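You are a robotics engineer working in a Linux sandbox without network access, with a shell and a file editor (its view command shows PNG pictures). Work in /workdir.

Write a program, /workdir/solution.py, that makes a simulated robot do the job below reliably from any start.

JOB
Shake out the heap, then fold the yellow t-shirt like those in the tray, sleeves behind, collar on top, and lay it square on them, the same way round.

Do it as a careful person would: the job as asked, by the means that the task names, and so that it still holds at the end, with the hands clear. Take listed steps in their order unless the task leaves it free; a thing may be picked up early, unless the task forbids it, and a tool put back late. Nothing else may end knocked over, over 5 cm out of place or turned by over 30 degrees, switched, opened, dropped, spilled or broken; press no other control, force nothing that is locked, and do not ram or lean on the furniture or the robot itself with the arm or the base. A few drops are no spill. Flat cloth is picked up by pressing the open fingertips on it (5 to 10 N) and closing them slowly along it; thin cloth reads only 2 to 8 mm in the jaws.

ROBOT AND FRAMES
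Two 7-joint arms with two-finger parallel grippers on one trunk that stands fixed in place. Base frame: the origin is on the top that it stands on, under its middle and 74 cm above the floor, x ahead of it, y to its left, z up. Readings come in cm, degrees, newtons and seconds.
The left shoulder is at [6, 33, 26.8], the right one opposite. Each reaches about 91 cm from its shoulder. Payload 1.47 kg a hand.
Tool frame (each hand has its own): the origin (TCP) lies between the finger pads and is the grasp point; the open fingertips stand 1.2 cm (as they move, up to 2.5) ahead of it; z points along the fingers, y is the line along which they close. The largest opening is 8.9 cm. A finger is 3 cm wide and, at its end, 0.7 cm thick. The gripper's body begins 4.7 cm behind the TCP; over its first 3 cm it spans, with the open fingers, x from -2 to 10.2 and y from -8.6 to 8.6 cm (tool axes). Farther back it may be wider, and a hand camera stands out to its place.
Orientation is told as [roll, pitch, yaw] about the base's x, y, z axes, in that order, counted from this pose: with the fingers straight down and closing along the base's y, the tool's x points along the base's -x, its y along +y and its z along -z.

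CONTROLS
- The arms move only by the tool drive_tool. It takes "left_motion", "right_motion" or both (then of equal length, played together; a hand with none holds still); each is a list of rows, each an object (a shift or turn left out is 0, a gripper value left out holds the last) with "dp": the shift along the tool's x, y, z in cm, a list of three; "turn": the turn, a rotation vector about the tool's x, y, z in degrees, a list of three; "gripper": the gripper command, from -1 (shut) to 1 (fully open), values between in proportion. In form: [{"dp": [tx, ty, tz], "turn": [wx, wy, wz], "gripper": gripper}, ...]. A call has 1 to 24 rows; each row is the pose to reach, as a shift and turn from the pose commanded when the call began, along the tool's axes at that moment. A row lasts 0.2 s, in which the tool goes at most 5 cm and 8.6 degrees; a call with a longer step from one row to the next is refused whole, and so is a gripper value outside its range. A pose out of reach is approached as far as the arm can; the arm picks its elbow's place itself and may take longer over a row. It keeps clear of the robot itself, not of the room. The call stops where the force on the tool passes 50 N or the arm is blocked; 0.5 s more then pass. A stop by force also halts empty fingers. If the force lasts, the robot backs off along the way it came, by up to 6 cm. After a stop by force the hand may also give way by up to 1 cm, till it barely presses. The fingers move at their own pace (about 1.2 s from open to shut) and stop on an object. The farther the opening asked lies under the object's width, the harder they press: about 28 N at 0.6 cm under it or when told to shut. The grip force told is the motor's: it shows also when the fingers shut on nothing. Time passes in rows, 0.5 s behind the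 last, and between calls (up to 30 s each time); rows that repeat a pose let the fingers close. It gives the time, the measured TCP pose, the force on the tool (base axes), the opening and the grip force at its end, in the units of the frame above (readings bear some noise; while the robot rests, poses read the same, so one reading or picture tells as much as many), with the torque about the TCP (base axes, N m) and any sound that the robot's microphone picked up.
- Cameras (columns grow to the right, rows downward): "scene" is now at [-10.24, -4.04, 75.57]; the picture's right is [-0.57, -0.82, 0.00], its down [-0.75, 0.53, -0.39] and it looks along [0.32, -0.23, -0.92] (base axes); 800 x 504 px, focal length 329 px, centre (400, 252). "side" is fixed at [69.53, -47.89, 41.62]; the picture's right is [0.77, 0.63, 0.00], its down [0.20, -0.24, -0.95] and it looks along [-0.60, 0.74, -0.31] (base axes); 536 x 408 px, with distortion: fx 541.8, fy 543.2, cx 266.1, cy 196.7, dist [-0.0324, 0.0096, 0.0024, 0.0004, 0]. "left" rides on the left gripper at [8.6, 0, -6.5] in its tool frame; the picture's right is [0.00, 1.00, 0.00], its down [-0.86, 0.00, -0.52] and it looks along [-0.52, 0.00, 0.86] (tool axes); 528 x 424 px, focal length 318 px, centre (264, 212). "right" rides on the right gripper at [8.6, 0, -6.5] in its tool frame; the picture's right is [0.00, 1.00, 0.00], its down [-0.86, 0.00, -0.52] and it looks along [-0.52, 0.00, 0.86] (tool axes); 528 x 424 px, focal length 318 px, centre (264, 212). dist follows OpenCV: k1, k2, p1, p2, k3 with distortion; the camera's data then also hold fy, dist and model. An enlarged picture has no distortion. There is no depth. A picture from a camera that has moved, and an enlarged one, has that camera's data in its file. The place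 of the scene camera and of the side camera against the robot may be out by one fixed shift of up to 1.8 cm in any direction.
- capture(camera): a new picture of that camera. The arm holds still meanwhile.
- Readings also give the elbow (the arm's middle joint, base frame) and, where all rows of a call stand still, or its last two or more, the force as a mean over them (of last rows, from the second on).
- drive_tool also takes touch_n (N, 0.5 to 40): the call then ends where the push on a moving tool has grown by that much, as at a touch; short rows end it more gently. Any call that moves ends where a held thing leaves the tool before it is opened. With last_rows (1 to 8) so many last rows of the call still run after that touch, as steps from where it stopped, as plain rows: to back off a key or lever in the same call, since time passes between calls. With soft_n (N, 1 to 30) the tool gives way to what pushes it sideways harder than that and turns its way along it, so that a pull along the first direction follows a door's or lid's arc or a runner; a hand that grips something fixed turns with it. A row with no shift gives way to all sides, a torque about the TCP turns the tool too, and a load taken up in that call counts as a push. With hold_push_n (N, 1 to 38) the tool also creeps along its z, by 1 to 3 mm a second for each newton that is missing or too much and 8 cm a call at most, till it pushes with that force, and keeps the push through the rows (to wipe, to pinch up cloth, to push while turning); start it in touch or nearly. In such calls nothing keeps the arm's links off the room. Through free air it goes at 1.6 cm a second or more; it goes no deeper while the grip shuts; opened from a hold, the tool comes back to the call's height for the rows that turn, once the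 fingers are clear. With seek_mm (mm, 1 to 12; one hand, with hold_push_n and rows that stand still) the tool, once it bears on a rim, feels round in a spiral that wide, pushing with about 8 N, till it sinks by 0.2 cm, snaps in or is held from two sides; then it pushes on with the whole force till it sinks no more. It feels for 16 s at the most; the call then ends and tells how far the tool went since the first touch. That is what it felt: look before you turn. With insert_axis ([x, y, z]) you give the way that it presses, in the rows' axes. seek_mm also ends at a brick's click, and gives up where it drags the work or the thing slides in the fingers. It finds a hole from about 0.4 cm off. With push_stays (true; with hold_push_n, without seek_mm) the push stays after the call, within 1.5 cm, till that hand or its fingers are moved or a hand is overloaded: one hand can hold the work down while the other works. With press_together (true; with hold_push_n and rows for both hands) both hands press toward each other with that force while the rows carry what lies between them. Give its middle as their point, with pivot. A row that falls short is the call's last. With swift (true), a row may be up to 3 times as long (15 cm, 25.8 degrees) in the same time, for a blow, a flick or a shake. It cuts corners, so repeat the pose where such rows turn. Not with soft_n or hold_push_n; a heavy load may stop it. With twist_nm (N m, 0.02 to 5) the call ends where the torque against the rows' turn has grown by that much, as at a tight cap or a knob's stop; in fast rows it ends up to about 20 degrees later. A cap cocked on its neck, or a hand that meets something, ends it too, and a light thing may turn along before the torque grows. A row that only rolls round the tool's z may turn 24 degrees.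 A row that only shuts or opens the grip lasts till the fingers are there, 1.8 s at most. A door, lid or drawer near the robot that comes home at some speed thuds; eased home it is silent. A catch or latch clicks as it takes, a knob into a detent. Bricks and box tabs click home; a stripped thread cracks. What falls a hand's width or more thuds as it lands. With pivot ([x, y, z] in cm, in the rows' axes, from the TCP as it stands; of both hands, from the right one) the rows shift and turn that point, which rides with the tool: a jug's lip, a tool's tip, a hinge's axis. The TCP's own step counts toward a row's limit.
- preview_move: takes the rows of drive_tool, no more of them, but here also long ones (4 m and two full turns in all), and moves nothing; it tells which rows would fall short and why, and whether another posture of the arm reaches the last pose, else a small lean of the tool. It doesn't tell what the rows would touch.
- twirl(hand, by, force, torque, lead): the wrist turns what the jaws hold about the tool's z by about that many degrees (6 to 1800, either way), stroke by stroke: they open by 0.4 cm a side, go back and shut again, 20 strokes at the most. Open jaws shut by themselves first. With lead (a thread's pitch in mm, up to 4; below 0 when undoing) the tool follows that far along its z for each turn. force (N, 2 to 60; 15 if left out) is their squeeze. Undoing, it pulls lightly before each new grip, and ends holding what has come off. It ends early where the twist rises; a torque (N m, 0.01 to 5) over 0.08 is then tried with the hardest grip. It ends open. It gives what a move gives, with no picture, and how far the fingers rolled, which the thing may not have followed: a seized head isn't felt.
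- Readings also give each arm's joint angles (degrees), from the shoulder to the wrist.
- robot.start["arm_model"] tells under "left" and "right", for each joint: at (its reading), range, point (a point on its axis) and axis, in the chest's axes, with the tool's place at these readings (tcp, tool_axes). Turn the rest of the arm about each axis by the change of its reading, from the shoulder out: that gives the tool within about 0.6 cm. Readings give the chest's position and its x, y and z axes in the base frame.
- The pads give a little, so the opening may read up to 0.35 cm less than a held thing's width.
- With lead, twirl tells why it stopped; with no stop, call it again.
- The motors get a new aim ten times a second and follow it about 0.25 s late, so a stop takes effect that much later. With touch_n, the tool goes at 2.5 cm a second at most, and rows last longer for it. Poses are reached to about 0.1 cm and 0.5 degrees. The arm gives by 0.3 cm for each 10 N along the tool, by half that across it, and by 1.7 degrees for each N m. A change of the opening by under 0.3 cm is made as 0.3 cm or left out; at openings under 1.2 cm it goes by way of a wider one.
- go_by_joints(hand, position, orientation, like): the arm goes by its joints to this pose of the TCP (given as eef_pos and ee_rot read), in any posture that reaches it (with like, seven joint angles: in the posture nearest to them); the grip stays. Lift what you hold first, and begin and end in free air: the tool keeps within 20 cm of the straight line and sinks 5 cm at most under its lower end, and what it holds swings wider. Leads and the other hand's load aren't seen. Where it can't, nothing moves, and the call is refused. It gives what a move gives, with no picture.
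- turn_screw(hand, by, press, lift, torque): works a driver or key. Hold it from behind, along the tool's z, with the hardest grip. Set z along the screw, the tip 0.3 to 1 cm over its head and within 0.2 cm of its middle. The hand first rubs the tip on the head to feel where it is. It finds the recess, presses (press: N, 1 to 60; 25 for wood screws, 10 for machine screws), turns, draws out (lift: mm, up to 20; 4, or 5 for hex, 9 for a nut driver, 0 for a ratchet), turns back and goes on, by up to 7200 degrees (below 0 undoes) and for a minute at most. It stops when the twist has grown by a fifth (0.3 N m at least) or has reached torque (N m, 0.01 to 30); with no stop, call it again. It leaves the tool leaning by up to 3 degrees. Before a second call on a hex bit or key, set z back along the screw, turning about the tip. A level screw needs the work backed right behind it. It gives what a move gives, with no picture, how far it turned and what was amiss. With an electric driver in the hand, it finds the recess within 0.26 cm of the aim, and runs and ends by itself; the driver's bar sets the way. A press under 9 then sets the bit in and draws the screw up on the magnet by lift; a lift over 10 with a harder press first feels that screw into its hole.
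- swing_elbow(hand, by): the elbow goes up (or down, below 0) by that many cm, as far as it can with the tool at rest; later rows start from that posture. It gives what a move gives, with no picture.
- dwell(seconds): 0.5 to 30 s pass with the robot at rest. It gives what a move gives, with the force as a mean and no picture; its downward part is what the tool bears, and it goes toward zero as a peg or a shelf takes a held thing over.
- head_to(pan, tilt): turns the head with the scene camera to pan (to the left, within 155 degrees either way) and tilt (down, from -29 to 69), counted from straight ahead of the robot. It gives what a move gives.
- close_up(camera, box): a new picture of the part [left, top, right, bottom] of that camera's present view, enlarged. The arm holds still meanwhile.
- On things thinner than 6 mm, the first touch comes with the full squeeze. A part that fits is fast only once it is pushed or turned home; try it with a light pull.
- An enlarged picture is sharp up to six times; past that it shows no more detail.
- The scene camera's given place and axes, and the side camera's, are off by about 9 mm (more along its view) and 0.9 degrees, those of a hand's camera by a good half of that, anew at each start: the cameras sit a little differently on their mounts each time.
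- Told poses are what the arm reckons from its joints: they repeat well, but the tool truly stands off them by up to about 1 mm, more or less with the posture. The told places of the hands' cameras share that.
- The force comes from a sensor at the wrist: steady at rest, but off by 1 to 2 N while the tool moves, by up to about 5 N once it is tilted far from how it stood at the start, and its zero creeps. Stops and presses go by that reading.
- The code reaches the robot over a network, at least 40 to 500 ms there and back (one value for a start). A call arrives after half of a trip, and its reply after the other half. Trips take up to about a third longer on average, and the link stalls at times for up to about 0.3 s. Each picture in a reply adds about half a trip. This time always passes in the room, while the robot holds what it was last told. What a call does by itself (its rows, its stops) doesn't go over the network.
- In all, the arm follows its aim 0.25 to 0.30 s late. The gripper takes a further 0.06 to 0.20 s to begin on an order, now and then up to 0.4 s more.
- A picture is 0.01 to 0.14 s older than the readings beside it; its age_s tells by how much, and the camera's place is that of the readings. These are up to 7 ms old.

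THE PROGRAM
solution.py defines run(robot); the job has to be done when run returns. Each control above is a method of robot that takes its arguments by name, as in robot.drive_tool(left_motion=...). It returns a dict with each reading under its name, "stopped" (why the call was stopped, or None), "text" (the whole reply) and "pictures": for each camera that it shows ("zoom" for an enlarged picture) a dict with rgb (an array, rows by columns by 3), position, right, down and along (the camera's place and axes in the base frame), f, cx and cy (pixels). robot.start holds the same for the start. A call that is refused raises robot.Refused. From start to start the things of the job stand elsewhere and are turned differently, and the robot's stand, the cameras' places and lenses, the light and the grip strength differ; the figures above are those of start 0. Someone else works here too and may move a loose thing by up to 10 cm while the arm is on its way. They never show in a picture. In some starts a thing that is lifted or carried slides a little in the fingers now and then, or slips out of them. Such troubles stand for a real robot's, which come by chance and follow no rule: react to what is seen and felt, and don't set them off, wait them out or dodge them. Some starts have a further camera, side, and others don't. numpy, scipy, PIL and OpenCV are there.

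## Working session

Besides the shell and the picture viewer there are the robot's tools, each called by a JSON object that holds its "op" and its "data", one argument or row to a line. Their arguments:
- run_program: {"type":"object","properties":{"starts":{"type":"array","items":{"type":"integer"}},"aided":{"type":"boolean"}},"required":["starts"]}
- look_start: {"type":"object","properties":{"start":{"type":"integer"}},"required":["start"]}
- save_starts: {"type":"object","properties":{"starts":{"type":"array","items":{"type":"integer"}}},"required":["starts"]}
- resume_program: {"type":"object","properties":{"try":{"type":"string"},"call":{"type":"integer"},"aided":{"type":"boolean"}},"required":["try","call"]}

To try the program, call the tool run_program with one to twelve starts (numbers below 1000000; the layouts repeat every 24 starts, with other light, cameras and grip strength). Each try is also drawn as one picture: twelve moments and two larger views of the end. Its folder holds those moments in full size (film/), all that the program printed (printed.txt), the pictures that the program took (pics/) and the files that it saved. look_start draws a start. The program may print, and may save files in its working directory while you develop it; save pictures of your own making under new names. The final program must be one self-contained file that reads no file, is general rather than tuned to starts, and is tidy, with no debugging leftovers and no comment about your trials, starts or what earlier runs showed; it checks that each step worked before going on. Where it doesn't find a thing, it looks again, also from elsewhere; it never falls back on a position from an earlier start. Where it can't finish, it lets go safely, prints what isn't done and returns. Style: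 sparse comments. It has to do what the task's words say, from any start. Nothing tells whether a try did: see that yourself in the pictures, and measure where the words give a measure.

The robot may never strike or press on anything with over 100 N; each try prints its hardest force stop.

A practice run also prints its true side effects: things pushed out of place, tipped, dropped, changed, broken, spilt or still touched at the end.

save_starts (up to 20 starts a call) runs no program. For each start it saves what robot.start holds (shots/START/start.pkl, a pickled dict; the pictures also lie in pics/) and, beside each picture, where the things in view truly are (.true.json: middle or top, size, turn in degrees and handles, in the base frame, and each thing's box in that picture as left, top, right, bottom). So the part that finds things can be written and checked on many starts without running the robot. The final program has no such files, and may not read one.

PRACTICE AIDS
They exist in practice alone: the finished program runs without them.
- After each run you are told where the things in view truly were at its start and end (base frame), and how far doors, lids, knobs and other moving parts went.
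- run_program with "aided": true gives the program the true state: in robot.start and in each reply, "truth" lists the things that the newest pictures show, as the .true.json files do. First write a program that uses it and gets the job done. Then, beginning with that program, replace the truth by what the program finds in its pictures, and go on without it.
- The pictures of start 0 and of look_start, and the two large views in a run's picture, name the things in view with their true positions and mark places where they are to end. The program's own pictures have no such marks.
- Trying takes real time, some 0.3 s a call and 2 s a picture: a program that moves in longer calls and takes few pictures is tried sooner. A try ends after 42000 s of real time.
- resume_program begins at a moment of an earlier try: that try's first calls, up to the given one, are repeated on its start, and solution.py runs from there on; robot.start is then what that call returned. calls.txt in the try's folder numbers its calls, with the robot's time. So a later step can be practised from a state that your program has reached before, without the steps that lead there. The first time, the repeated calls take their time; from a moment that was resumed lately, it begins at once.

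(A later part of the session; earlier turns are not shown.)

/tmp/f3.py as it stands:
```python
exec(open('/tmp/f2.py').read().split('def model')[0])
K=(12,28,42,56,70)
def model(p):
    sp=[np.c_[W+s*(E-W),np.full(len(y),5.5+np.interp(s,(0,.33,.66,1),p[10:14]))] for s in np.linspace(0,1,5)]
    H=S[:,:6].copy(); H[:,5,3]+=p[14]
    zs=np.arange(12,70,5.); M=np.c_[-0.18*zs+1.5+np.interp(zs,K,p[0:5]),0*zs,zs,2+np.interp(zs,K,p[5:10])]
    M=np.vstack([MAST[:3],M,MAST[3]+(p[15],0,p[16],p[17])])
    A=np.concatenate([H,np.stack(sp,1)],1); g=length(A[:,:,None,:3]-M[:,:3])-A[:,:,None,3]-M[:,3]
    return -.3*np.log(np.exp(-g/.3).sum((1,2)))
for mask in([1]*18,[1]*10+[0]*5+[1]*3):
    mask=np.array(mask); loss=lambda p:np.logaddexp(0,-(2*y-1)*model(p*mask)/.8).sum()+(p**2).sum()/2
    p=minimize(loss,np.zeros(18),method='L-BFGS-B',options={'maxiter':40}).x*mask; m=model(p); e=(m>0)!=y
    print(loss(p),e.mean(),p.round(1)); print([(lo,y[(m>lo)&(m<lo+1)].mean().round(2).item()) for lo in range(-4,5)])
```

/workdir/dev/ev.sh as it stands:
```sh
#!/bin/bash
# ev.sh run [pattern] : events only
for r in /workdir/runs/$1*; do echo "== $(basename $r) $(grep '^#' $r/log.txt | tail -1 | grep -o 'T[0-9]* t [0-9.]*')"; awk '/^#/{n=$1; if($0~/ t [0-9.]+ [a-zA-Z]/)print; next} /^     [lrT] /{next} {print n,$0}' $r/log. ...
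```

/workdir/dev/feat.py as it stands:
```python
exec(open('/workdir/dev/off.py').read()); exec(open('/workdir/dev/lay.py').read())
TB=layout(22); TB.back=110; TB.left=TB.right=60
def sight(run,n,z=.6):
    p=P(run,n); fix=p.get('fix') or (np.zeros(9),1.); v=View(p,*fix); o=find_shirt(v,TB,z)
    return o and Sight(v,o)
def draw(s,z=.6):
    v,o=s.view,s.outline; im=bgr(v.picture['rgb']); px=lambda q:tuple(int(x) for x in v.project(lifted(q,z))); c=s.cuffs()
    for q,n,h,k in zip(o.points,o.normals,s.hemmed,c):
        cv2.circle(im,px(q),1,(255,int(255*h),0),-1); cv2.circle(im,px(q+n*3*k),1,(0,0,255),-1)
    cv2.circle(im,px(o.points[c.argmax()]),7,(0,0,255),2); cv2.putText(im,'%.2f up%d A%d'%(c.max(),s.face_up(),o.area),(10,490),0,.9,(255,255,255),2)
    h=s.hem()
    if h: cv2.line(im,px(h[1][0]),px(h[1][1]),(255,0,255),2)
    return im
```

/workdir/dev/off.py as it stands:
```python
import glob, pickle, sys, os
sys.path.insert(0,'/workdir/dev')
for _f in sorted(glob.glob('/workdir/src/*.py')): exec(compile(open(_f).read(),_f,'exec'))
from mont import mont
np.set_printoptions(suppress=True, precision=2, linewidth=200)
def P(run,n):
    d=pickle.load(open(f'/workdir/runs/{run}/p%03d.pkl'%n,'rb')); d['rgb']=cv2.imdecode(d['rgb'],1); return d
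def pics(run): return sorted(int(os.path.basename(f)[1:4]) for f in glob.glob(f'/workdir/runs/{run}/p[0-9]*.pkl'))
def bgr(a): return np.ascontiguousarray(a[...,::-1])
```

View /workdir/view/a.jpg

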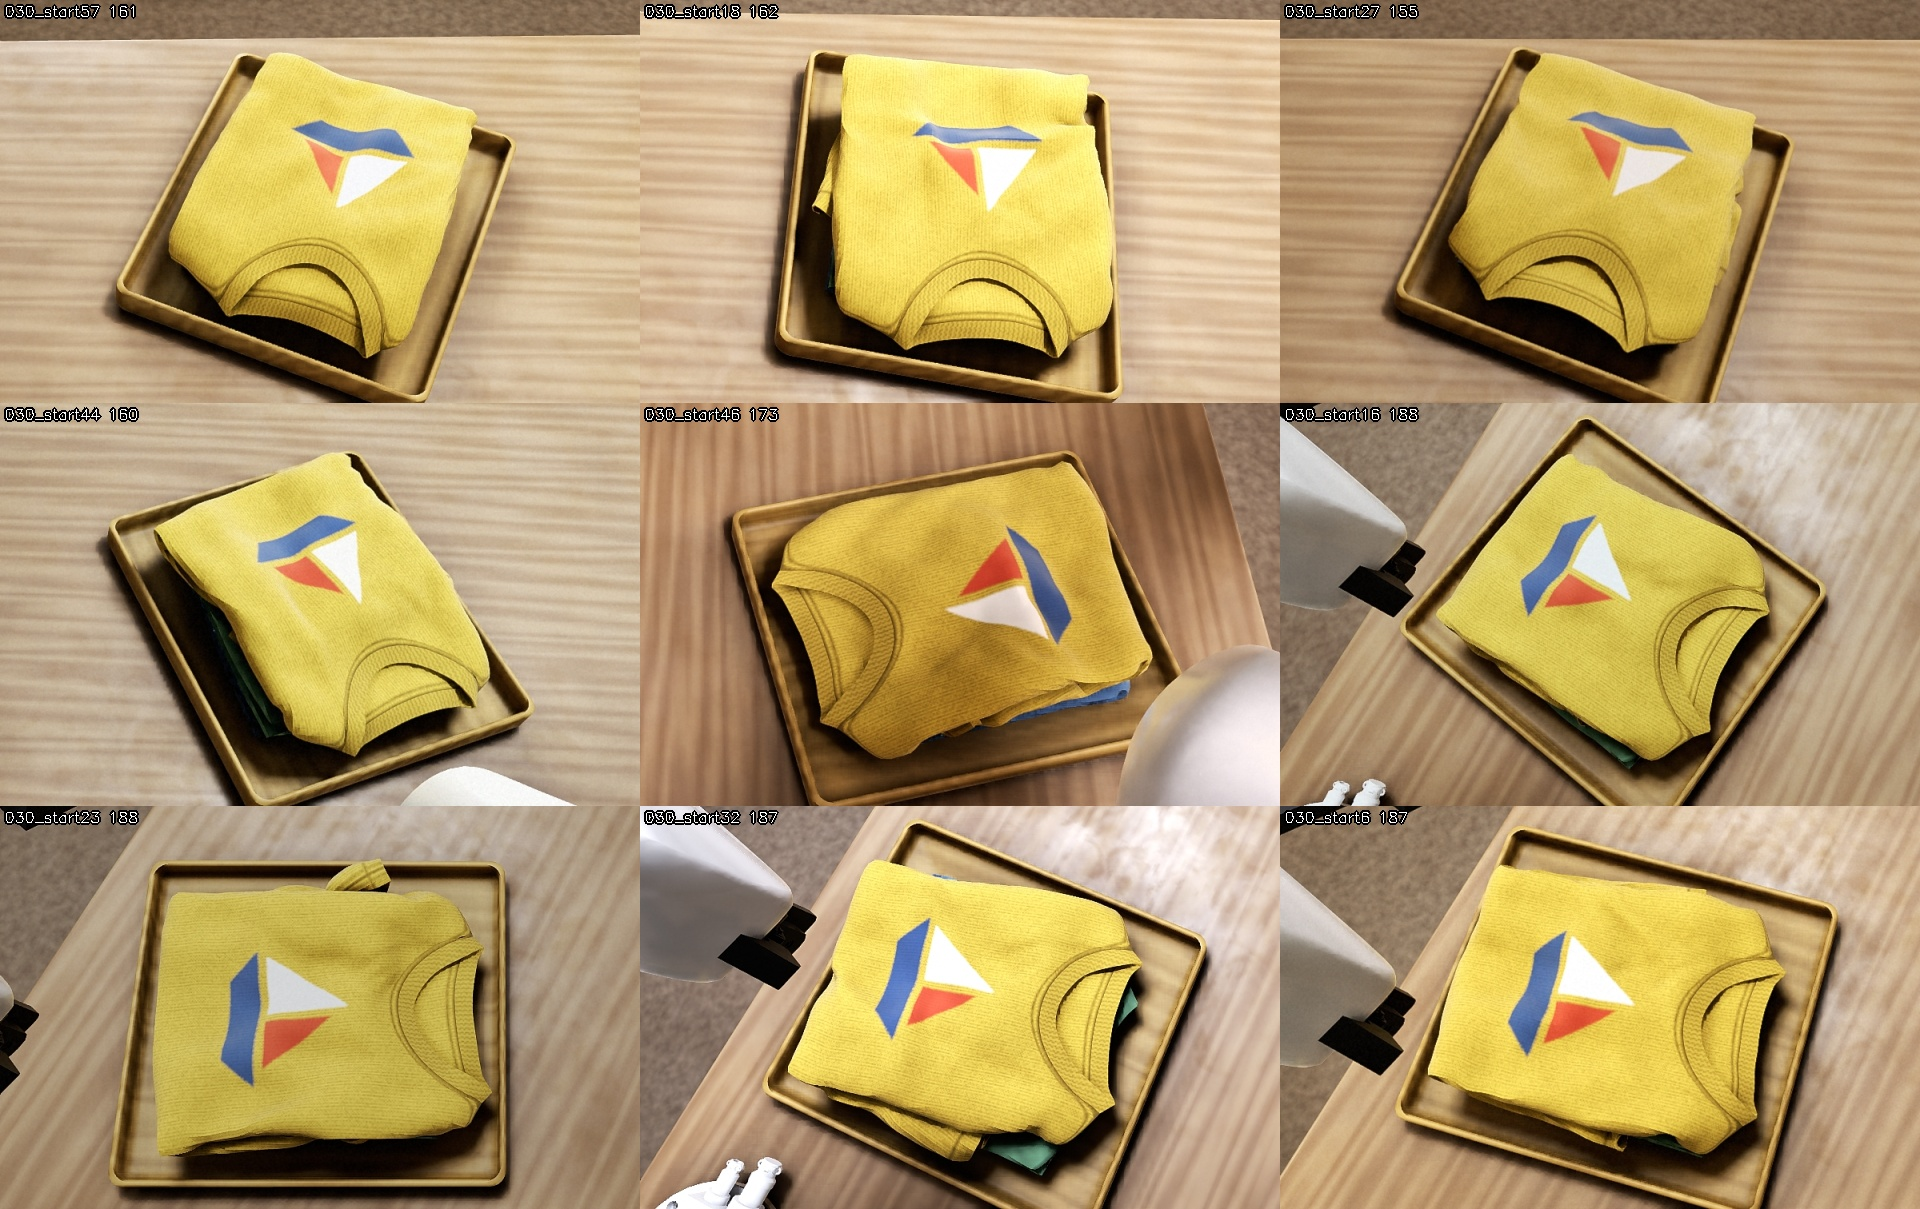

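View /workdir/runs/030_start27/film.png

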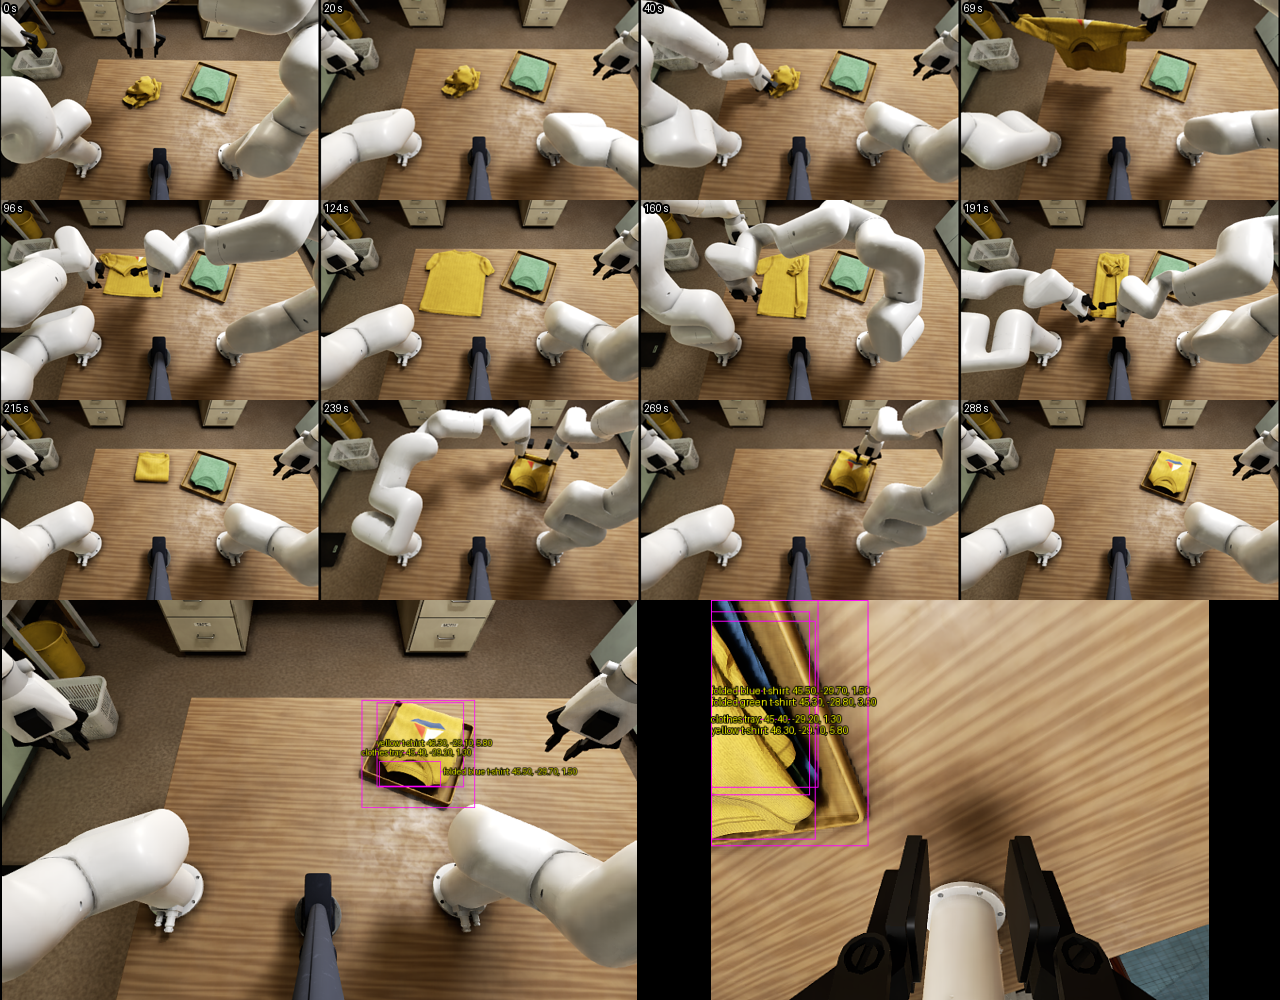

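```bash
cd /workdir && dev/ev.sh 030_start15 | grep -v "short\|STAGE\|SEE\| ! " | head -120; python3 dev/se.py 5 400 030_start15:0:25
```

```text
== 030_start15 T7239 t 475.7
#8 pile [-29.7 -22.1] 89.14 [19.2 23.1]
#19 calib [-0.58, 0.31, -0.46, -0.43, 0.33, 0.16, 0.04, -0.50, -0.27] 4 0.03
#24 pile [-28.4 -22.9] 89.25 [19. 22.9]
#24 table 46.0 84.0 44.0 41.5 place [-24. 7.5] 180.0
#31 hem None False
#31 cuff left 1.00 (([24.1, -8.2]), ([0.6, 0.8]))
#31 cuff right 1.00 (([24.1, -8.2]), ([0.6, 0.8]))
#39 calib [-0.57, 0.25, -0.43, -0.20, 0.43, 0.13, -0.10, -0.61, -0.3] 6 0.03
#42 cuff right 1.00 (([23.8, -8.4]), ([0.6, 0.8]))
#49 take margin 0.26 {'r': ([ 24. , -8.3, 3.1, -38.1, 2.5, 3.1, 4.3])}
#55 widths [0.23]
#60 cuff left 0.47 (([-56.4, 11.9]), ([-0.5, 0.9]))
#61 take margin 4.65 {'l': ([ -56.5, 12.1, 3.1, -149.9, -2. , 3.5, 4.3])}
#67 widths [0.29]
#71 drive_tool [2] {'touch_n': 3.5} T1189 t 102.6 stopped in row 2 (left hand): the force on the tool changed by as much as was asked; the commanded pose now lies on the 
#71 span 49.08
#79 cuff left 0.30 (([-34.6, 28.9]), ([1. , 0.1]))
#85 hem [[-34.31, 0.73], [-34.99, 32.36]] False
#86 take margin 2.42 {'r': ([-33.9, 3.2, 3.1, 91.2, 4. , 0.1, 4.3]), 'l': ([ -34.5, 30.1, 3.1, -268.8, 4. , 0.1, 4.3])}
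#92 widths [0.31, 0.36]
#101 flat [-23.8 16.6] 179.86 0.25 0.67 [18.87, 20.18] False
#103 fit [-23.8 16.6] 179.91 0.15 0.55 [[16.1, 16.3, 18.5, 18.9], [16.2, 16.3, 19.9, 20.2]]
#104 take margin 2.54 {'r': ([-55.4, -2.2, 3.1, 190.2, 0.7, -3.9, 3.8]), 'l': ([-27.3, 0.2, 3.1, -0.1, -0. , -4. , 4.1])}
#110 widths [0.29, 0.31]
#110 side -1 ['right', 'left'] [([-16.8, 32. ]), ([-14.2, 3.5])] 9.13 9.49
#113 drawn [-9.6 -0.8] -0.74
#120 fit [-23.1 7.3] 179.17 0.22 0.60 [[9.4, 9.5, 9.7, 10.1], [15.9, 16.0, 22.0, 22.0]]
#121 take margin 3.48 {'l': ([ -54. , 29.8, 3.1, -197.2, 1.2, 3.8, 3.8])}
#127 widths [0.29]
#127 side 1 ['left'] [([20.1, 31.8]), ([14. , 3.5])] 0 9.32
#133 fit [-23.1 6.8] 178.97 0.24 0.67 [[8.9, 9.0, 9.3, 9.7], [13.2, 11.1, 8.6, 9.0]]
#135 packet [-44.7 9. ] 179.26 [22.9 43.4] 0.77
#135 fit [-23. 6.3] 178.26 0.37 0.83 [[8.4, 8.8, 9.2, 9.6], [13.2, 11.3, 8.6, 8.9]]
#136 take margin 2.50 {'r': ([-23. , 0.4, 3. , 268.3, 8. , -0.2, 4.8]), 'l': ([ -22.5, 17.3, 3. , -271.7, 7.8, -6.8, 4.8])}
#142 Trying again: the cloth is not in the fingers.
#150 packet [-44.9 9.3] 178.88 [23.6 42.9] 0.76
#150 fit [-23.6 6.6] 177.33 0.60 1.67 [[8.9, 9.4, 10.1, 10.4], [13.6, 11.2, 8.0, 8.0]]
#151 take margin 2.87 {'r': ([-23.7, 0.2, 3. , 267.3, 8. , -0.4, 4.8]), 'l': ([ -22.9, 17.6, 3. , -272.7, 7.7, -7. , 4.8])}
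#157 widths [0.47, 0.16]
#163 packet [-56.6 7.3] 175.73 [21.7 22. ] 0.82
#163 fit [-23.7 2.7] 172.26 10.98 23.17 [[0.0, 0.0, 10.6, 11.1], [0.0, 0.0, 8.5, 10.7]]
#163 Starting over: the shirt has lost its shape.
#165 hem None False
#165 cuff left 0.23 (([-62.7, 16.9]), ([-0.2, 1. ]))
#165 cuff right 0.07 (([-49.9, 14.5]), ([0.1, 1. ]))
#165 cuff left 0.23 (([-62.7, 16.9]), ([-0.2, 1. ]))
#166 take margin 1.15 {'l': ([ -62.4, 17.2, 3. , -170.6, 8.1, 5.4, 4.3])}
#172 widths [0.31]
#176 cuff right 0.72 (([-47.8, -2. ]), ([ 0.4, -0.9]))
#177 take margin 7.26 {'r': ([-47.7, -2.2, 3.1, 24.8, 1.7, -3.6, 4.3])}
#183 widths [0.36]
#187 drive_tool [7] {'touch_n': 3.5} T4288 t 274.6 stopped in row 7 (left hand): the force on the tool changed by as much as was asked; the commanded pose now lies on the
#187 span 52.17
#195 cuff right 0.47 (([-34.8, 28.4]), ([0.1, 1. ]))
#200 hem None True
#200 cuff left 0.77 (([-35.3, 28.4]), ([0.1, 1. ]))
#200 cuff right 0.46 (([-62.7, -5.7]), ([-1. , -0.1]))
#200 cuff left 0.77 (([-35.3, 28.4]), ([0.1, 1. ]))
#201 take margin 1.15 {'l': ([ -35.3, 28.6, 3.1, -187.6, 0.5, 4. , 4.3])}
#207 widths [0.31]
#212 cuff right 0.45 (([-48.5, 2.2]), ([-1. , -0.3]))
#213 take margin 4.61 {'r': ([-48.8, 2.2, 3.1, 286.6, -3.8, -1.1, 4.3])}
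#219 widths [0.39]
#223 drive_tool [7] {'touch_n': 3.5} T5243 t 330.9 stopped in row 5 (right hand): the force on the tool changed by as much as was asked; the commanded pose now lies on th
#223 span 47.11
#231 cuff right 0.04 (([-46.4, 4.6]), ([0.9, 0.3]))
#236 hem None False
#236 cuff left 0.69 (([-60.3, 41.2]), ([-0.3, 1. ]))
#236 cuff right 0.51 (([-59.5, -5.5]), ([-0.7, -0.7]))
#236 cuff left 0.69 (([-60.3, 41.2]), ([-0.3, 1. ]))
#237 take margin 1.15 {'l': ([ -60.4, 41.4, 3.1, -162.4, -1.2, 3.8, 4.3])}
#243 widths [0.36]
#247 cuff right 0.46 (([-50.6, 1.5]), ([-0.8, -0.6]))
#248 take margin 3.85 {'r': ([-50.8, 1.4, 3.1, 129.1, -3.1, -2.5, 4.3])}
#254 widths [0.31]
#258 drive_tool [6] {'touch_n': 3.5} T6064 t 386.8 stopped in row 5 (left hand): the force on the tool changed by as much as was asked; the commanded pose now lies on the
#258 span 47.95
#266 cuff right 0.30 (([-33.8, 0.5]), ([ 1. , -0.3]))
#279 Trying again: the way is out of reach.
#295 hem [[-34.40, -0.76], [-32.99, 30.33]] False
#296 take margin 2.53 {'r': ([-33.5, 1.5, 3.1, 87.4, 4. , -0.2, 4.3]), 'l': ([ -32.7, 27.5, 3. , -272.6, 3.6, -9.2, 4.3])}
#302 widths [0.31, 0.29]
#311 flat [-23.9 16.1] 179.56 0.23 0.98 [19.23, 18.59] False
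#313 fit [-23.9 16.2] 180.03 0.16 0.45 [[15.8, 15.7, 18.3, 19.0], [15.9, 15.8, 18.7, 18.7]]
#314 take margin 2.71 {'r': ([-56.6, -2.8, 3.1, 9.4, 9.4, -2.5, 3.8]), 'l': ([-27.4, 0.1, 3.1, 0. , 0. , -4. , 4.1])}
#320 widths [0.39, 0.29]
#320 side -1 ['right', 'left'] [([-17.1, 33.5]), ([-13.9, 3.5])] 8.71 9.49
#323 drawn [-8.7 -0.4] -1.52
#328 TIME
#329 END [('yellow t-shirt', [-46.2, 10.8, 0.5], [[-55.6, 31.8, 0.9], [-65.5, 0.6, 1.0], [-23.8, -1.5, 1.3], [-23.3, 23.3, 0.4]], 2.9), ('folded green t-shirt', [-28.6, -
25
```

View /workdir/view/a.jpg

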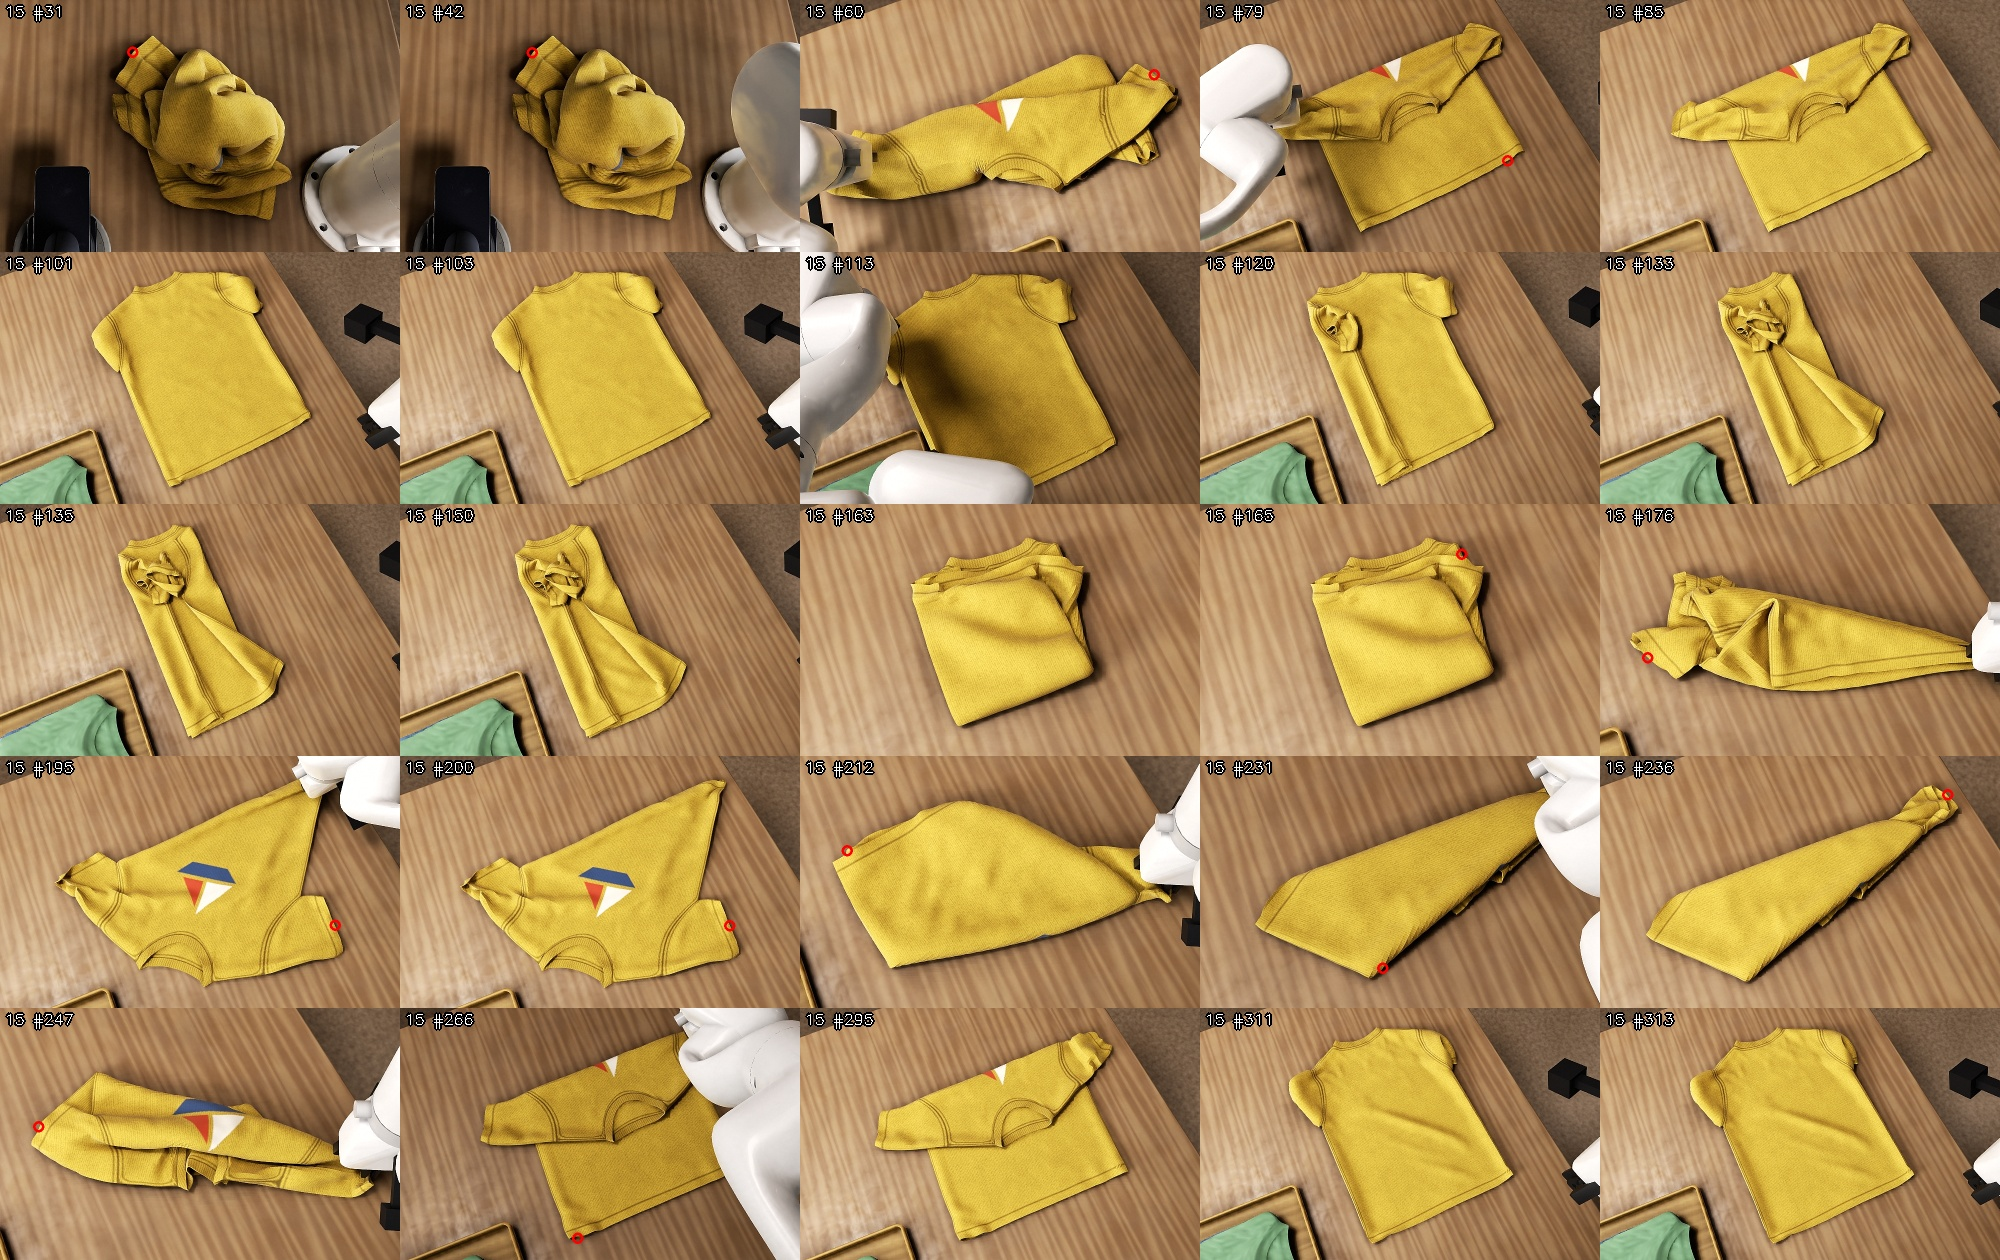

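```bash
cd /workdir; dev/ev.sh 030_ "^#[0-9]* (side|fit|table) " 200 | head -100
```

```text
== 030_start15 T7239 t 475.7
#24 table 46.0 84.0 44.0 41.5 place [-24. 7.5] 180.0
#103 fit [-23.8 16.6] 179.91 0.15 0.55 [[16.1, 16.3, 18.5, 18.9], [16.2, 16.3, 19.9, 20.2]]
#110 side -1 ['right', 'left'] [([-16.8, 32. ]), ([-14.2, 3.5])] 9.13 9.49
#120 fit [-23.1 7.3] 179.17 0.22 0.60 [[9.4, 9.5, 9.7, 10.1], [15.9, 16.0, 22.0, 22.0]]
#127 side 1 ['left'] [([20.1, 31.8]), ([14. , 3.5])] 0 9.32
#133 fit [-23.1 6.8] 178.97 0.24 0.67 [[8.9, 9.0, 9.3, 9.7], [13.2, 11.1, 8.6, 9.0]]
#135 fit [-23. 6.3] 178.26 0.37 0.83 [[8.4, 8.8, 9.2, 9.6], [13.2, 11.3, 8.6, 8.9]]
#150 fit [-23.6 6.6] 177.33 0.60 1.67 [[8.9, 9.4, 10.1, 10.4], [13.6, 11.2, 8.0, 8.0]]
#163 fit [-23.7 2.7] 172.26 10.98 23.17 [[0.0, 0.0, 10.6, 11.1], [0.0, 0.0, 8.5, 10.7]]
#313 fit [-23.9 16.2] 180.03 0.16 0.45 [[15.8, 15.7, 18.3, 19.0], [15.9, 15.8, 18.7, 18.7]]
#320 side -1 ['right', 'left'] [([-17.1, 33.5]), ([-13.9, 3.5])] 8.71 9.49
== 030_start16 T4574 t 296.6
#24 table 41.5 89.0 42.5 43.0 place [-25.5 12. ] 192.0
#102 fit [-27.5 20.7] 192.38 0.18 0.69 [[16.3, 16.3, 19.8, 19.5], [16.4, 16.2, 20.5, 20.3]]
#109 side -1 ['right', 'left'] [([-18.1, 31.1]), ([-14.3, 3.5])] 8.94 9.44
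#119 fit [-24.7 11.7] 191.03 0.17 0.55 [[9.5, 9.5, 9.2, 9.6], [15.9, 15.9, 23.8, 23.3]]
#126 side 1 ['left'] [([22.1, 31.4]), ([14. , 3.5])] 0 9.71
#133 fit [-24.8 12. ] 191.51 0.18 0.60 [[9.8, 9.7, 9.3, 9.6], [9.1, 9.0, 9.1, 9.5]]
#135 fit [-24.6 11.7] 191.20 0.29 0.80 [[9.4, 9.4, 9.1, 9.4], [9.3, 9.2, 9.3, 9.6]]
== 030_start18 T5162 t 431.8
#17 table 67.0 5.0 41.0 93.5 place [21. -1.5] 0.0
#73 fit [20.5 7.2] 1.65 0.23 0.91 [[16.1, 16.1, 20.0, 19.4], [16.0, 16.1, 20.9, 19.8]]
#80 side 1 ['right', 'left'] [([18.6, 30.4]), ([14.1, 3.5])] 8.75 9.72
#90 fit [19.9 -1.8] 3.23 0.22 0.84 [[16.0, 16.0, 23.8, 23.7], [9.3, 9.6, 9.3, 9.3]]
#103 side -1 ['left', 'right'] [([-22.1, 31.3]), ([-14.1, 3.5])] 0.0 10.12
#109 fit [19.6 -0.8] 2.24 0.15 0.42 [[9.2, 10.1, 10.2, 10.2], [10.0, 10.2, 9.8, 9.7]]
#111 fit [19.3 -1.2] 2.77 0.26 0.67 [[9.5, 10.2, 10.2, 10.2], [9.6, 9.9, 9.5, 9.6]]
== 030_start23 T4799 t 323.5
#24 table 46.5 84.0 45.0 41.0 place [-27. 15.] 198.0
#103 fit [-29.7 23.8] 197.46 0.32 0.58 [[16.0, 16.3, 19.6, 19.9], [16.2, 16.3, 20.4, 20.3]]
#110 side -1 ['right', 'left'] [([-18. , 32.2]), ([-14.1, 3.5])] 9.19 9.57
#120 fit [-25.6 15. ] 195.65 0.29 0.69 [[9.3, 9.4, 9.2, 9.2], [15.9, 16.1, 22.7, 22.7]]
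#127 side 1 ['left'] [([21. , 31.3]), ([13.9, 3.5])] 0 9.97
#134 fit [-25.5 14.8] 195.43 0.30 0.68 [[9.2, 9.3, 9.2, 9.3], [11.1, 10.4, 9.8, 9.7]]
#136 fit [-25.3 14.6] 195.12 0.44 0.86 [[9.0, 9.1, 9.0, 9.2], [11.2, 10.5, 9.8, 9.6]]
== 030_start24 T7270 t 525.0
#24 table 40.5 89.5 44.5 41.0 place [-24. 12.] 180.0
== 030_start27 T4466 t 287.4
#17 table 67.0 5.0 41.0 110.0 place [21. 6.] -6.0
#72 fit [21.2 15.1] -5.56 0.18 0.69 [[16.4, 16.3, 19.8, 19.7], [16.3, 16.4, 21.4, 20.3]]
#79 side 1 ['right', 'left'] [([19.6, 30.4]), ([14.4, 3.5])] 9.05 9.49
#89 fit [19.5 5.9] -3.60 0.22 0.79 [[15.9, 16.0, 23.9, 23.9], [9.7, 10.0, 9.6, 9.8]]
#96 side -1 ['left', 'right'] [([-22.1, 31.5]), ([-14. , 3.5])] 0.0 9.44
#102 fit [19.3 6. ] -4.21 0.15 0.52 [[8.9, 9.3, 9.7, 9.8], [9.8, 10.0, 9.5, 9.5]]
#104 fit [19. 6.2] -4.55 0.24 0.61 [[8.7, 9.2, 9.7, 9.8], [9.8, 10.0, 9.4, 9.4]]
== 030_start32 T7842 t 621.8
#24 table 46.0 84.0 42.5 43.5 place [-24. 7.5] 186.0
#103 fit [-24.9 16.7] 185.86 0.18 0.53 [[16.2, 16.3, 18.7, 19.4], [16.3, 16.3, 20.7, 19.8]]
#110 side -1 ['right', 'left'] [([-17.5, 33.6]), ([-14.3, 3.5])] 9.27 9.44
#120 fit [-23. 7.3] 184.55 0.17 0.56 [[9.5, 9.5, 9.2, 9.1], [15.9, 16.0, 24.2, 24.5]]
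#127 side 1 ['left'] [([22.5, 31.9]), ([13.9, 3.5])] 0 9.81
#133 fit [-23. 7.3] 184.54 0.17 0.48 [[9.5, 9.5, 9.3, 9.1], [10.3, 9.8, 9.3, 9.5]]
#135 fit [-22.9 7.2] 184.43 0.30 0.68 [[9.4, 9.4, 9.2, 9.0], [10.3, 9.8, 9.2, 9.4]]
== 030_start36 T7265 t 405.4
#26 table 46.5 84.5 44.0 42.0 place [-24. 6.] 186.0
#106 fit [-24.6 15.2] 186.47 0.15 0.56 [[16.3, 16.2, 18.8, 18.9], [16.3, 16.4, 20.5, 20.0]]
#113 side -1 ['right', 'left'] [([-17.2, 33.6]), ([-14.4, 3.5])] 9.20 9.41
#123 fit [-23. 5.7] 185.42 0.16 0.44 [[9.2, 9.7, 9.9, 10.0], [16.0, 16.0, 21.2, 20.4]]
#130 side 1 ['left'] [([19. , 30.7]), ([14.1, 3.5])] 0 9.25
#136 fit [-23.1 5.7] 186.34 0.19 0.75 [[9.0, 9.5, 9.5, 9.5], [12.8, 9.6, 8.1, 8.6]]
#138 fit [-23. 5.6] 186.56 0.30 1.09 [[8.8, 9.2, 9.1, 9.1], [12.8, 9.7, 8.3, 8.7]]
== 030_start44 T4208 t 262.6
#16 table 67.0 5.0 40.5 94.0 place [21. 4.5] -6.0
#70 fit [21.8 13.3] -5.59 0.32 1.01 [[16.0, 16.0, 20.4, 19.2], [16.1, 16.1, 19.0, 18.8]]
#77 side 1 ['right', 'left'] [([17. , 30.9]), ([14.1, 3.5])] 8.81 9.68
#87 fit [20. 4.2] -3.78 0.38 1.06 [[16.0, 16.0, 22.7, 22.4], [9.4, 9.3, 8.9, 9.0]]
#100 side -1 ['left', 'right'] [([-21.1, 31. ]), ([-14.1, 3.5])] 0.0 10.08
#106 fit [19.6 4. ] -4.26 0.18 0.48 [[10.1, 10.5, 10.3, 10.2], [9.2, 9.0, 8.5, 8.4]]
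#108 fit [19.3 4.1] -4.41 0.24 0.66 [[10.0, 10.4, 10.3, 10.1], [9.2, 9.0, 8.4, 8.3]]
== 030_start46 T4772 t 262.1
#17 table 91.0 5.0 39.0 47.0 place [28.5 13.5] -12.0
#86 fit [30. 22.9] -10.42 0.35 1.06 [[15.9, 15.8, 20.0, 19.2], [15.8, 15.8, 20.8, 20.9]]
#93 side 1 ['right', 'left'] [([19., 32.]), ([13.9, 3.5])] 9.56 9.40
#103 fit [26.9 13.1] -6.83 0.15 0.60 [[15.8, 16.0, 24.3, 24.4], [8.7, 8.7, 8.4, 8.3]]
#116 side -1 ['left', 'right'] [([-22.5, 31.9]), ([-13.9, 3.5])] 0.0 9.80
#122 fit [26.6 12.5] -6.32 0.20 0.74 [[10.5, 10.6, 10.7, 10.5], [8.1, 8.1, 8.0, 8.0]]
#124 fit [26.3 12.4] -6.37 0.16 0.74 [[10.5, 10.6, 10.6, 10.4], [8.0, 8.0, 7.9, 7.9]]
== 030_start57 T7223 t 636.3
#18 table 77.5 5.0 41.0 86.5 place [30. 6.] 0.0
#72 fit [29.6 15.1] -4.91 0.62 1.86 [[16.3, 16.1, 20.2, 20.2], [16.3, 16.4, 18.0, 18.5]]
#79 side 1 ['right', 'left'] [([16.6, 33. ]), ([14.3, 3.5])] 9.02 9.43
#89 fit [28.2 6.8] -6.37 0.26 0.82 [[15.9, 16.1, 23.7, 24.3], [9.0, 9.4, 9.1, 8.8]]
#102 side -1 ['left', 'right'] [([-22. , 32.2]), ([-14. , 3.5])] -0.0 9.82
#108 fit [27.9 6.8] -7.19 0.16 0.60 [[9.2, 9.9, 10.3, 10.6], [8.8, 9.0, 8.5, 8.2]]
#110 fit [27.4 6.6] -6.99 0.24 0.72 [[9.3, 9.9, 10.3, 10.6], [8.5, 8.8, 8.4, 8.1]]
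== 030_start6 T4937 t 331.8
#25 table 45.0 84.0 43.5 42.5 place [-24. 7.5] 186.0
#103 fit [-25.1 16.8] 188.42 0.15 0.60 [[16.3, 16.2, 20.0, 20.3], [16.2, 16.2, 20.8, 20.5]]
#110 side -1 ['right', 'left'] [([-18.5, 33.6]), ([-14.4, 3.5])] 9.38 9.54
#120 fit [-23.1 8. ] 187.54 0.16 0.53 [[9.1, 9.2, 9.0, 9.1], [15.9, 16.0, 23.1, 22.6]]
#127 side 1 ['left'] [([21.5, 30.9]), ([14. , 3.5])] 0 9.94
#133 fit [-23. 7.6] 187.25 0.15 0.58 [[8.6, 8.7, 8.7, 8.7], [10.4, 10.5, 9.6, 9.6]]
#135 fit [-22.9 7.7] 187.49 0.23 0.63 [[8.7, 8.8, 8.7, 8.7], [10.2, 10.3, 9.4, 9.5]]
```

```bash
cd /workdir; cat dev/plan.py; cat dev/lay.py | head -40; cat dev/mock.py | head -80
```

```text
exec(open('/workdir/dev/off.py').read()); exec(open('/workdir/dev/lay.py').read())
import time
print('layout  F  | drag cuff hem side1 side2 half stack | turn1 turn2')
for n in [int(x) for x in sys.argv[1:]] or (0,1,2,3,4,6,7,9,12,13,14,18,19,20,22,23):
    T=layout(n); b=T.pile.frame.origin[0]<5; t=time.time(); G=Ground(T,b); S,F=G.folding_places(); h1,h2=G.sides; L=G.dragging_line(h1); U=G.turning_place(); t=time.time()-t
    R={h:rest_pose(h,b) for h in HANDS}; out=[]
    def ev(*ms,st=R):
        r=min((r for m in ms for r in m.routes(st)),key=lambda r:r.cost); out.append('%.1f/%d/%d'%(r.margin,max(length(w[-1][LEAN]) for w in r.stages[1].values()),max(length(w[-1][LEAN]) for w in r.stages[-1].values())))
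    ev(dragging(h1,Grip((22,-9),direction(55)) if b else Grip((36,18),direction(145)),L),st={h1:rest_pose(h1),h2:R[h2]})
    g={h1:Grip(L.origin,L.v),h2:Grip(L.place((0,46)),L.v)}; H=Hanger({h:x.point for h,x in g.items()},43,30,S.moved(33)); ev(Move(g,H.lift(-17),H.shake(-17),H.lay(-1)))
    def hem(A,B,o=1,tr=1):
        g={h:Grip(A.place((o*s*13.5,0)),-A.v) for h,s in G.sides.items()}; H=Hanger({h:x.point for h,x in g.items()},27.4,42,Frame(B.moved(1.5).origin,B.angle+180*(tr<0))); return Move(g,H.lift(20*tr),H.shake(20*tr),H.lay(tr))
    ev(hem(S.moved(6),S))
    s=int(np.sign(S.local(F.origin)[0]))
    def side(A,s,hs,d):
        g=dict(zip(hs,[Grip(A.place((s*20.5,29)),s*A.u,1.8),Grip(A.place((s*15.9,3.5)),s*A.u,1.9)]))
        return Move(g,{h:(drawn_fold(x.point,A.place(A.local(x.point)*(-1,1)+(s*20,0)),2,s*d*A.u) if d else fold_arc(x.point,A.place(A.local(x.point)*(-1,1)+(s*20,0)),2)) for h,x in g.items()})
    ev(side(S,s,HANDS,DRAW),side(S,s,HANDS[::-1],DRAW)); ev(side(F,-s,HANDS,0),side(F,-s,HANDS[::-1],0))
    g={h:Grip(F.place((s*7,0)),-F.v,2.6,8) for h,s in G.sides.items()}; ev(Move(g,{h:fold_arc(x.point,x.point+35*F.v,3) for h,x in g.items()}))
    g={h:Grip(F.place((s*7.3,21.5)),-F.v,4,8) for h,s in G.sides.items()}; p=T.pile
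    H=Hanger({h:x.point for h,x in g.items()},14.7,20.5,Frame(p.frame.place((0,-8.7)),p.frame.angle+180)); ev(Move(g,H.peel(-20.5),H.lay(-1,6.5)))
    ev(hem(S,U,1,.75),hem(S,U,1,-.75)); ev(hem(U,S)); ev(hem(U,S,-1))
    print(n,'%.1fs'%t,F.origin,F.angle,L.origin.round(),L.angle,U.origin,U.angle,*out)
class Obj: pass
PILES={0:(-31.3,-19.6,72),1:(-21.8,-21.2,98),2:(-23.7,-20.1,114),3:(45.3,-28.7,156),4:(-23,-20,110),5:(-25,-21.7,96),6:(-27,-24,100),7:(-29,-22,85),8:(-19.6,-19.8,94),9:(54.1,-27.3,155),10:(-26.5,-21.2,92),11:(-22,-22.2,92),12:(-15.1,-22.8,96),13:(-26.6,-18.1,111),14:(-17,-25,89),15:(-27,-22.7,80),16:(-22.1,-21.6,81),17:(-22,-21,105),18:(42.3,-31.8,170),19:(-24.3,-14.8,110),20:(40.1,-29.8,201),21:(-20,-19,105),22:(31.4,-22.1,104),23:(-27.4,-17.4,116)}
def layout(n):
    x,y,a=PILES[n]; p=Obj(); p.frame=Frame((x,y),a); p.size=np.array([18.9,22.9]); p.top=4.7
    T=Table.__new__(Table); T.frame=Frame((0,0),0); T.pile=p
    T.front,T.left,T.right={3:(67,41,110),18:(67,41,110),20:(67,41,110),9:(77,40.5,110),22:(90,38,48),0:(41,44,42),16:(41,44,42),19:(51,44,42)}.get(n,(46,44,42))
    T.back=126-T.front
    return T
# smoke test: kinematic robot, synthetic outlines for the folding stages
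exec(open('/workdir/dev/feat.py').read()); exec(open('/workdir/dev/f3.py').read())
import time
def checkpoint(J,s): pass
class Mock:
    class Refused(Exception): pass
    def __init__(s):
        s.st=pickle.load(open('/workdir/shots/7/start.pkl','rb')); s.start=dict(s.st); s.pan=0; s.n=0; s.h={h:180*-SIDE[h] for h in HANDS}
    def r(s): return dict(s.st,text='',stopped=None)
    def set(s,h,p,A):
        s.st[h+'_eef_pos']=p; s.st[h+'_ee_rot']=Rotation.from_matrix(A@TOOL_DOWN).as_euler('xyz',degrees=True); s.h[h]+=wrap(bearing(A[:,0])-s.h[h])
        s.st[h+'_joint angles']=[0]*6+[SIDE[h]*(s.h[h]-azimuth(h,p))]
    def drive_tool(s,**k):
        s.n+=1
        for h in HANDS:
            if h+'_motion' in k:
                A=Rotation.from_euler('xyz',s.st[h+'_ee_rot'],degrees=True).as_matrix()@TOOL_DOWN; p=np.array(s.st[h+'_eef_pos']); m=k[h+'_motion']; assert len(m)<=24
                d=np.diff([[0,0,0]]+[r['dp'] for r in m],axis=0); R=Rotation.from_rotvec([[0,0,0]]+[r['turn'] for r in m],degrees=True); f=3 if k.get('swift') else 1
                assert length(d).max()<5*f and np.degrees((R[:-1].inv()*R[1:]).magnitude()).max()<8.6*f
                for r in m[:1] if k.get('touch_n',9)<5 else m: s.set(h,p+A@r['dp'],A@Rotation.from_rotvec(r['turn'],degrees=True).as_matrix()); s.st[h+'_width']=max((r['gripper']+1)*4.45,.7)
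        return dict(s.r(),stopped='slip' if s.n in FAIL or k.get('touch_n',9)<5 else None)
    def head_to(s,pan,tilt): s.pan=pan; return s.r()
    def capture(s,camera): return {'pictures':{'scene':P('024_start7',{0:26,155:74,-155:21}[s.pan])}}
    def close_up(s,camera,box): return {'pictures':{'zoom':P('024_start7',{0:27,155:75,-155:22}[s.pan])}}
    def __getattr__(s,n): return lambda **k:s.r()
FAIL=[int(x) for x in sys.argv[1:]]
seq=[27,38,48,62,62]
def see(J,z=.6,near=None):
    if seq: return sight('024_start7',seq.pop(0))
    v=sight('024_start7',75).view; see.n+=1; M=SHIRT.copy()
    if see.n>3: M[:,0]=np.maximum(M[:,0],-9.6)
    if see.n>4: M[:,0]=np.minimum(M[:,0],9.6)
    if see.n>6: M[:,1]=np.maximum(M[:,1],21)
    return Sight(v,Outline((J.table.pile.frame.moved(-32.5) if z>3 else J.shirt or J.spreading).place(M)))
see.n=0; Job.see=see; Sight.has_moved=lambda *a:False; Head.sight_fingertips=lambda *a:None; Head.misses=lambda *a:[0]
VAR['pat']=1; t=time.time(); main(Mock()); print(time.time()-t)
```

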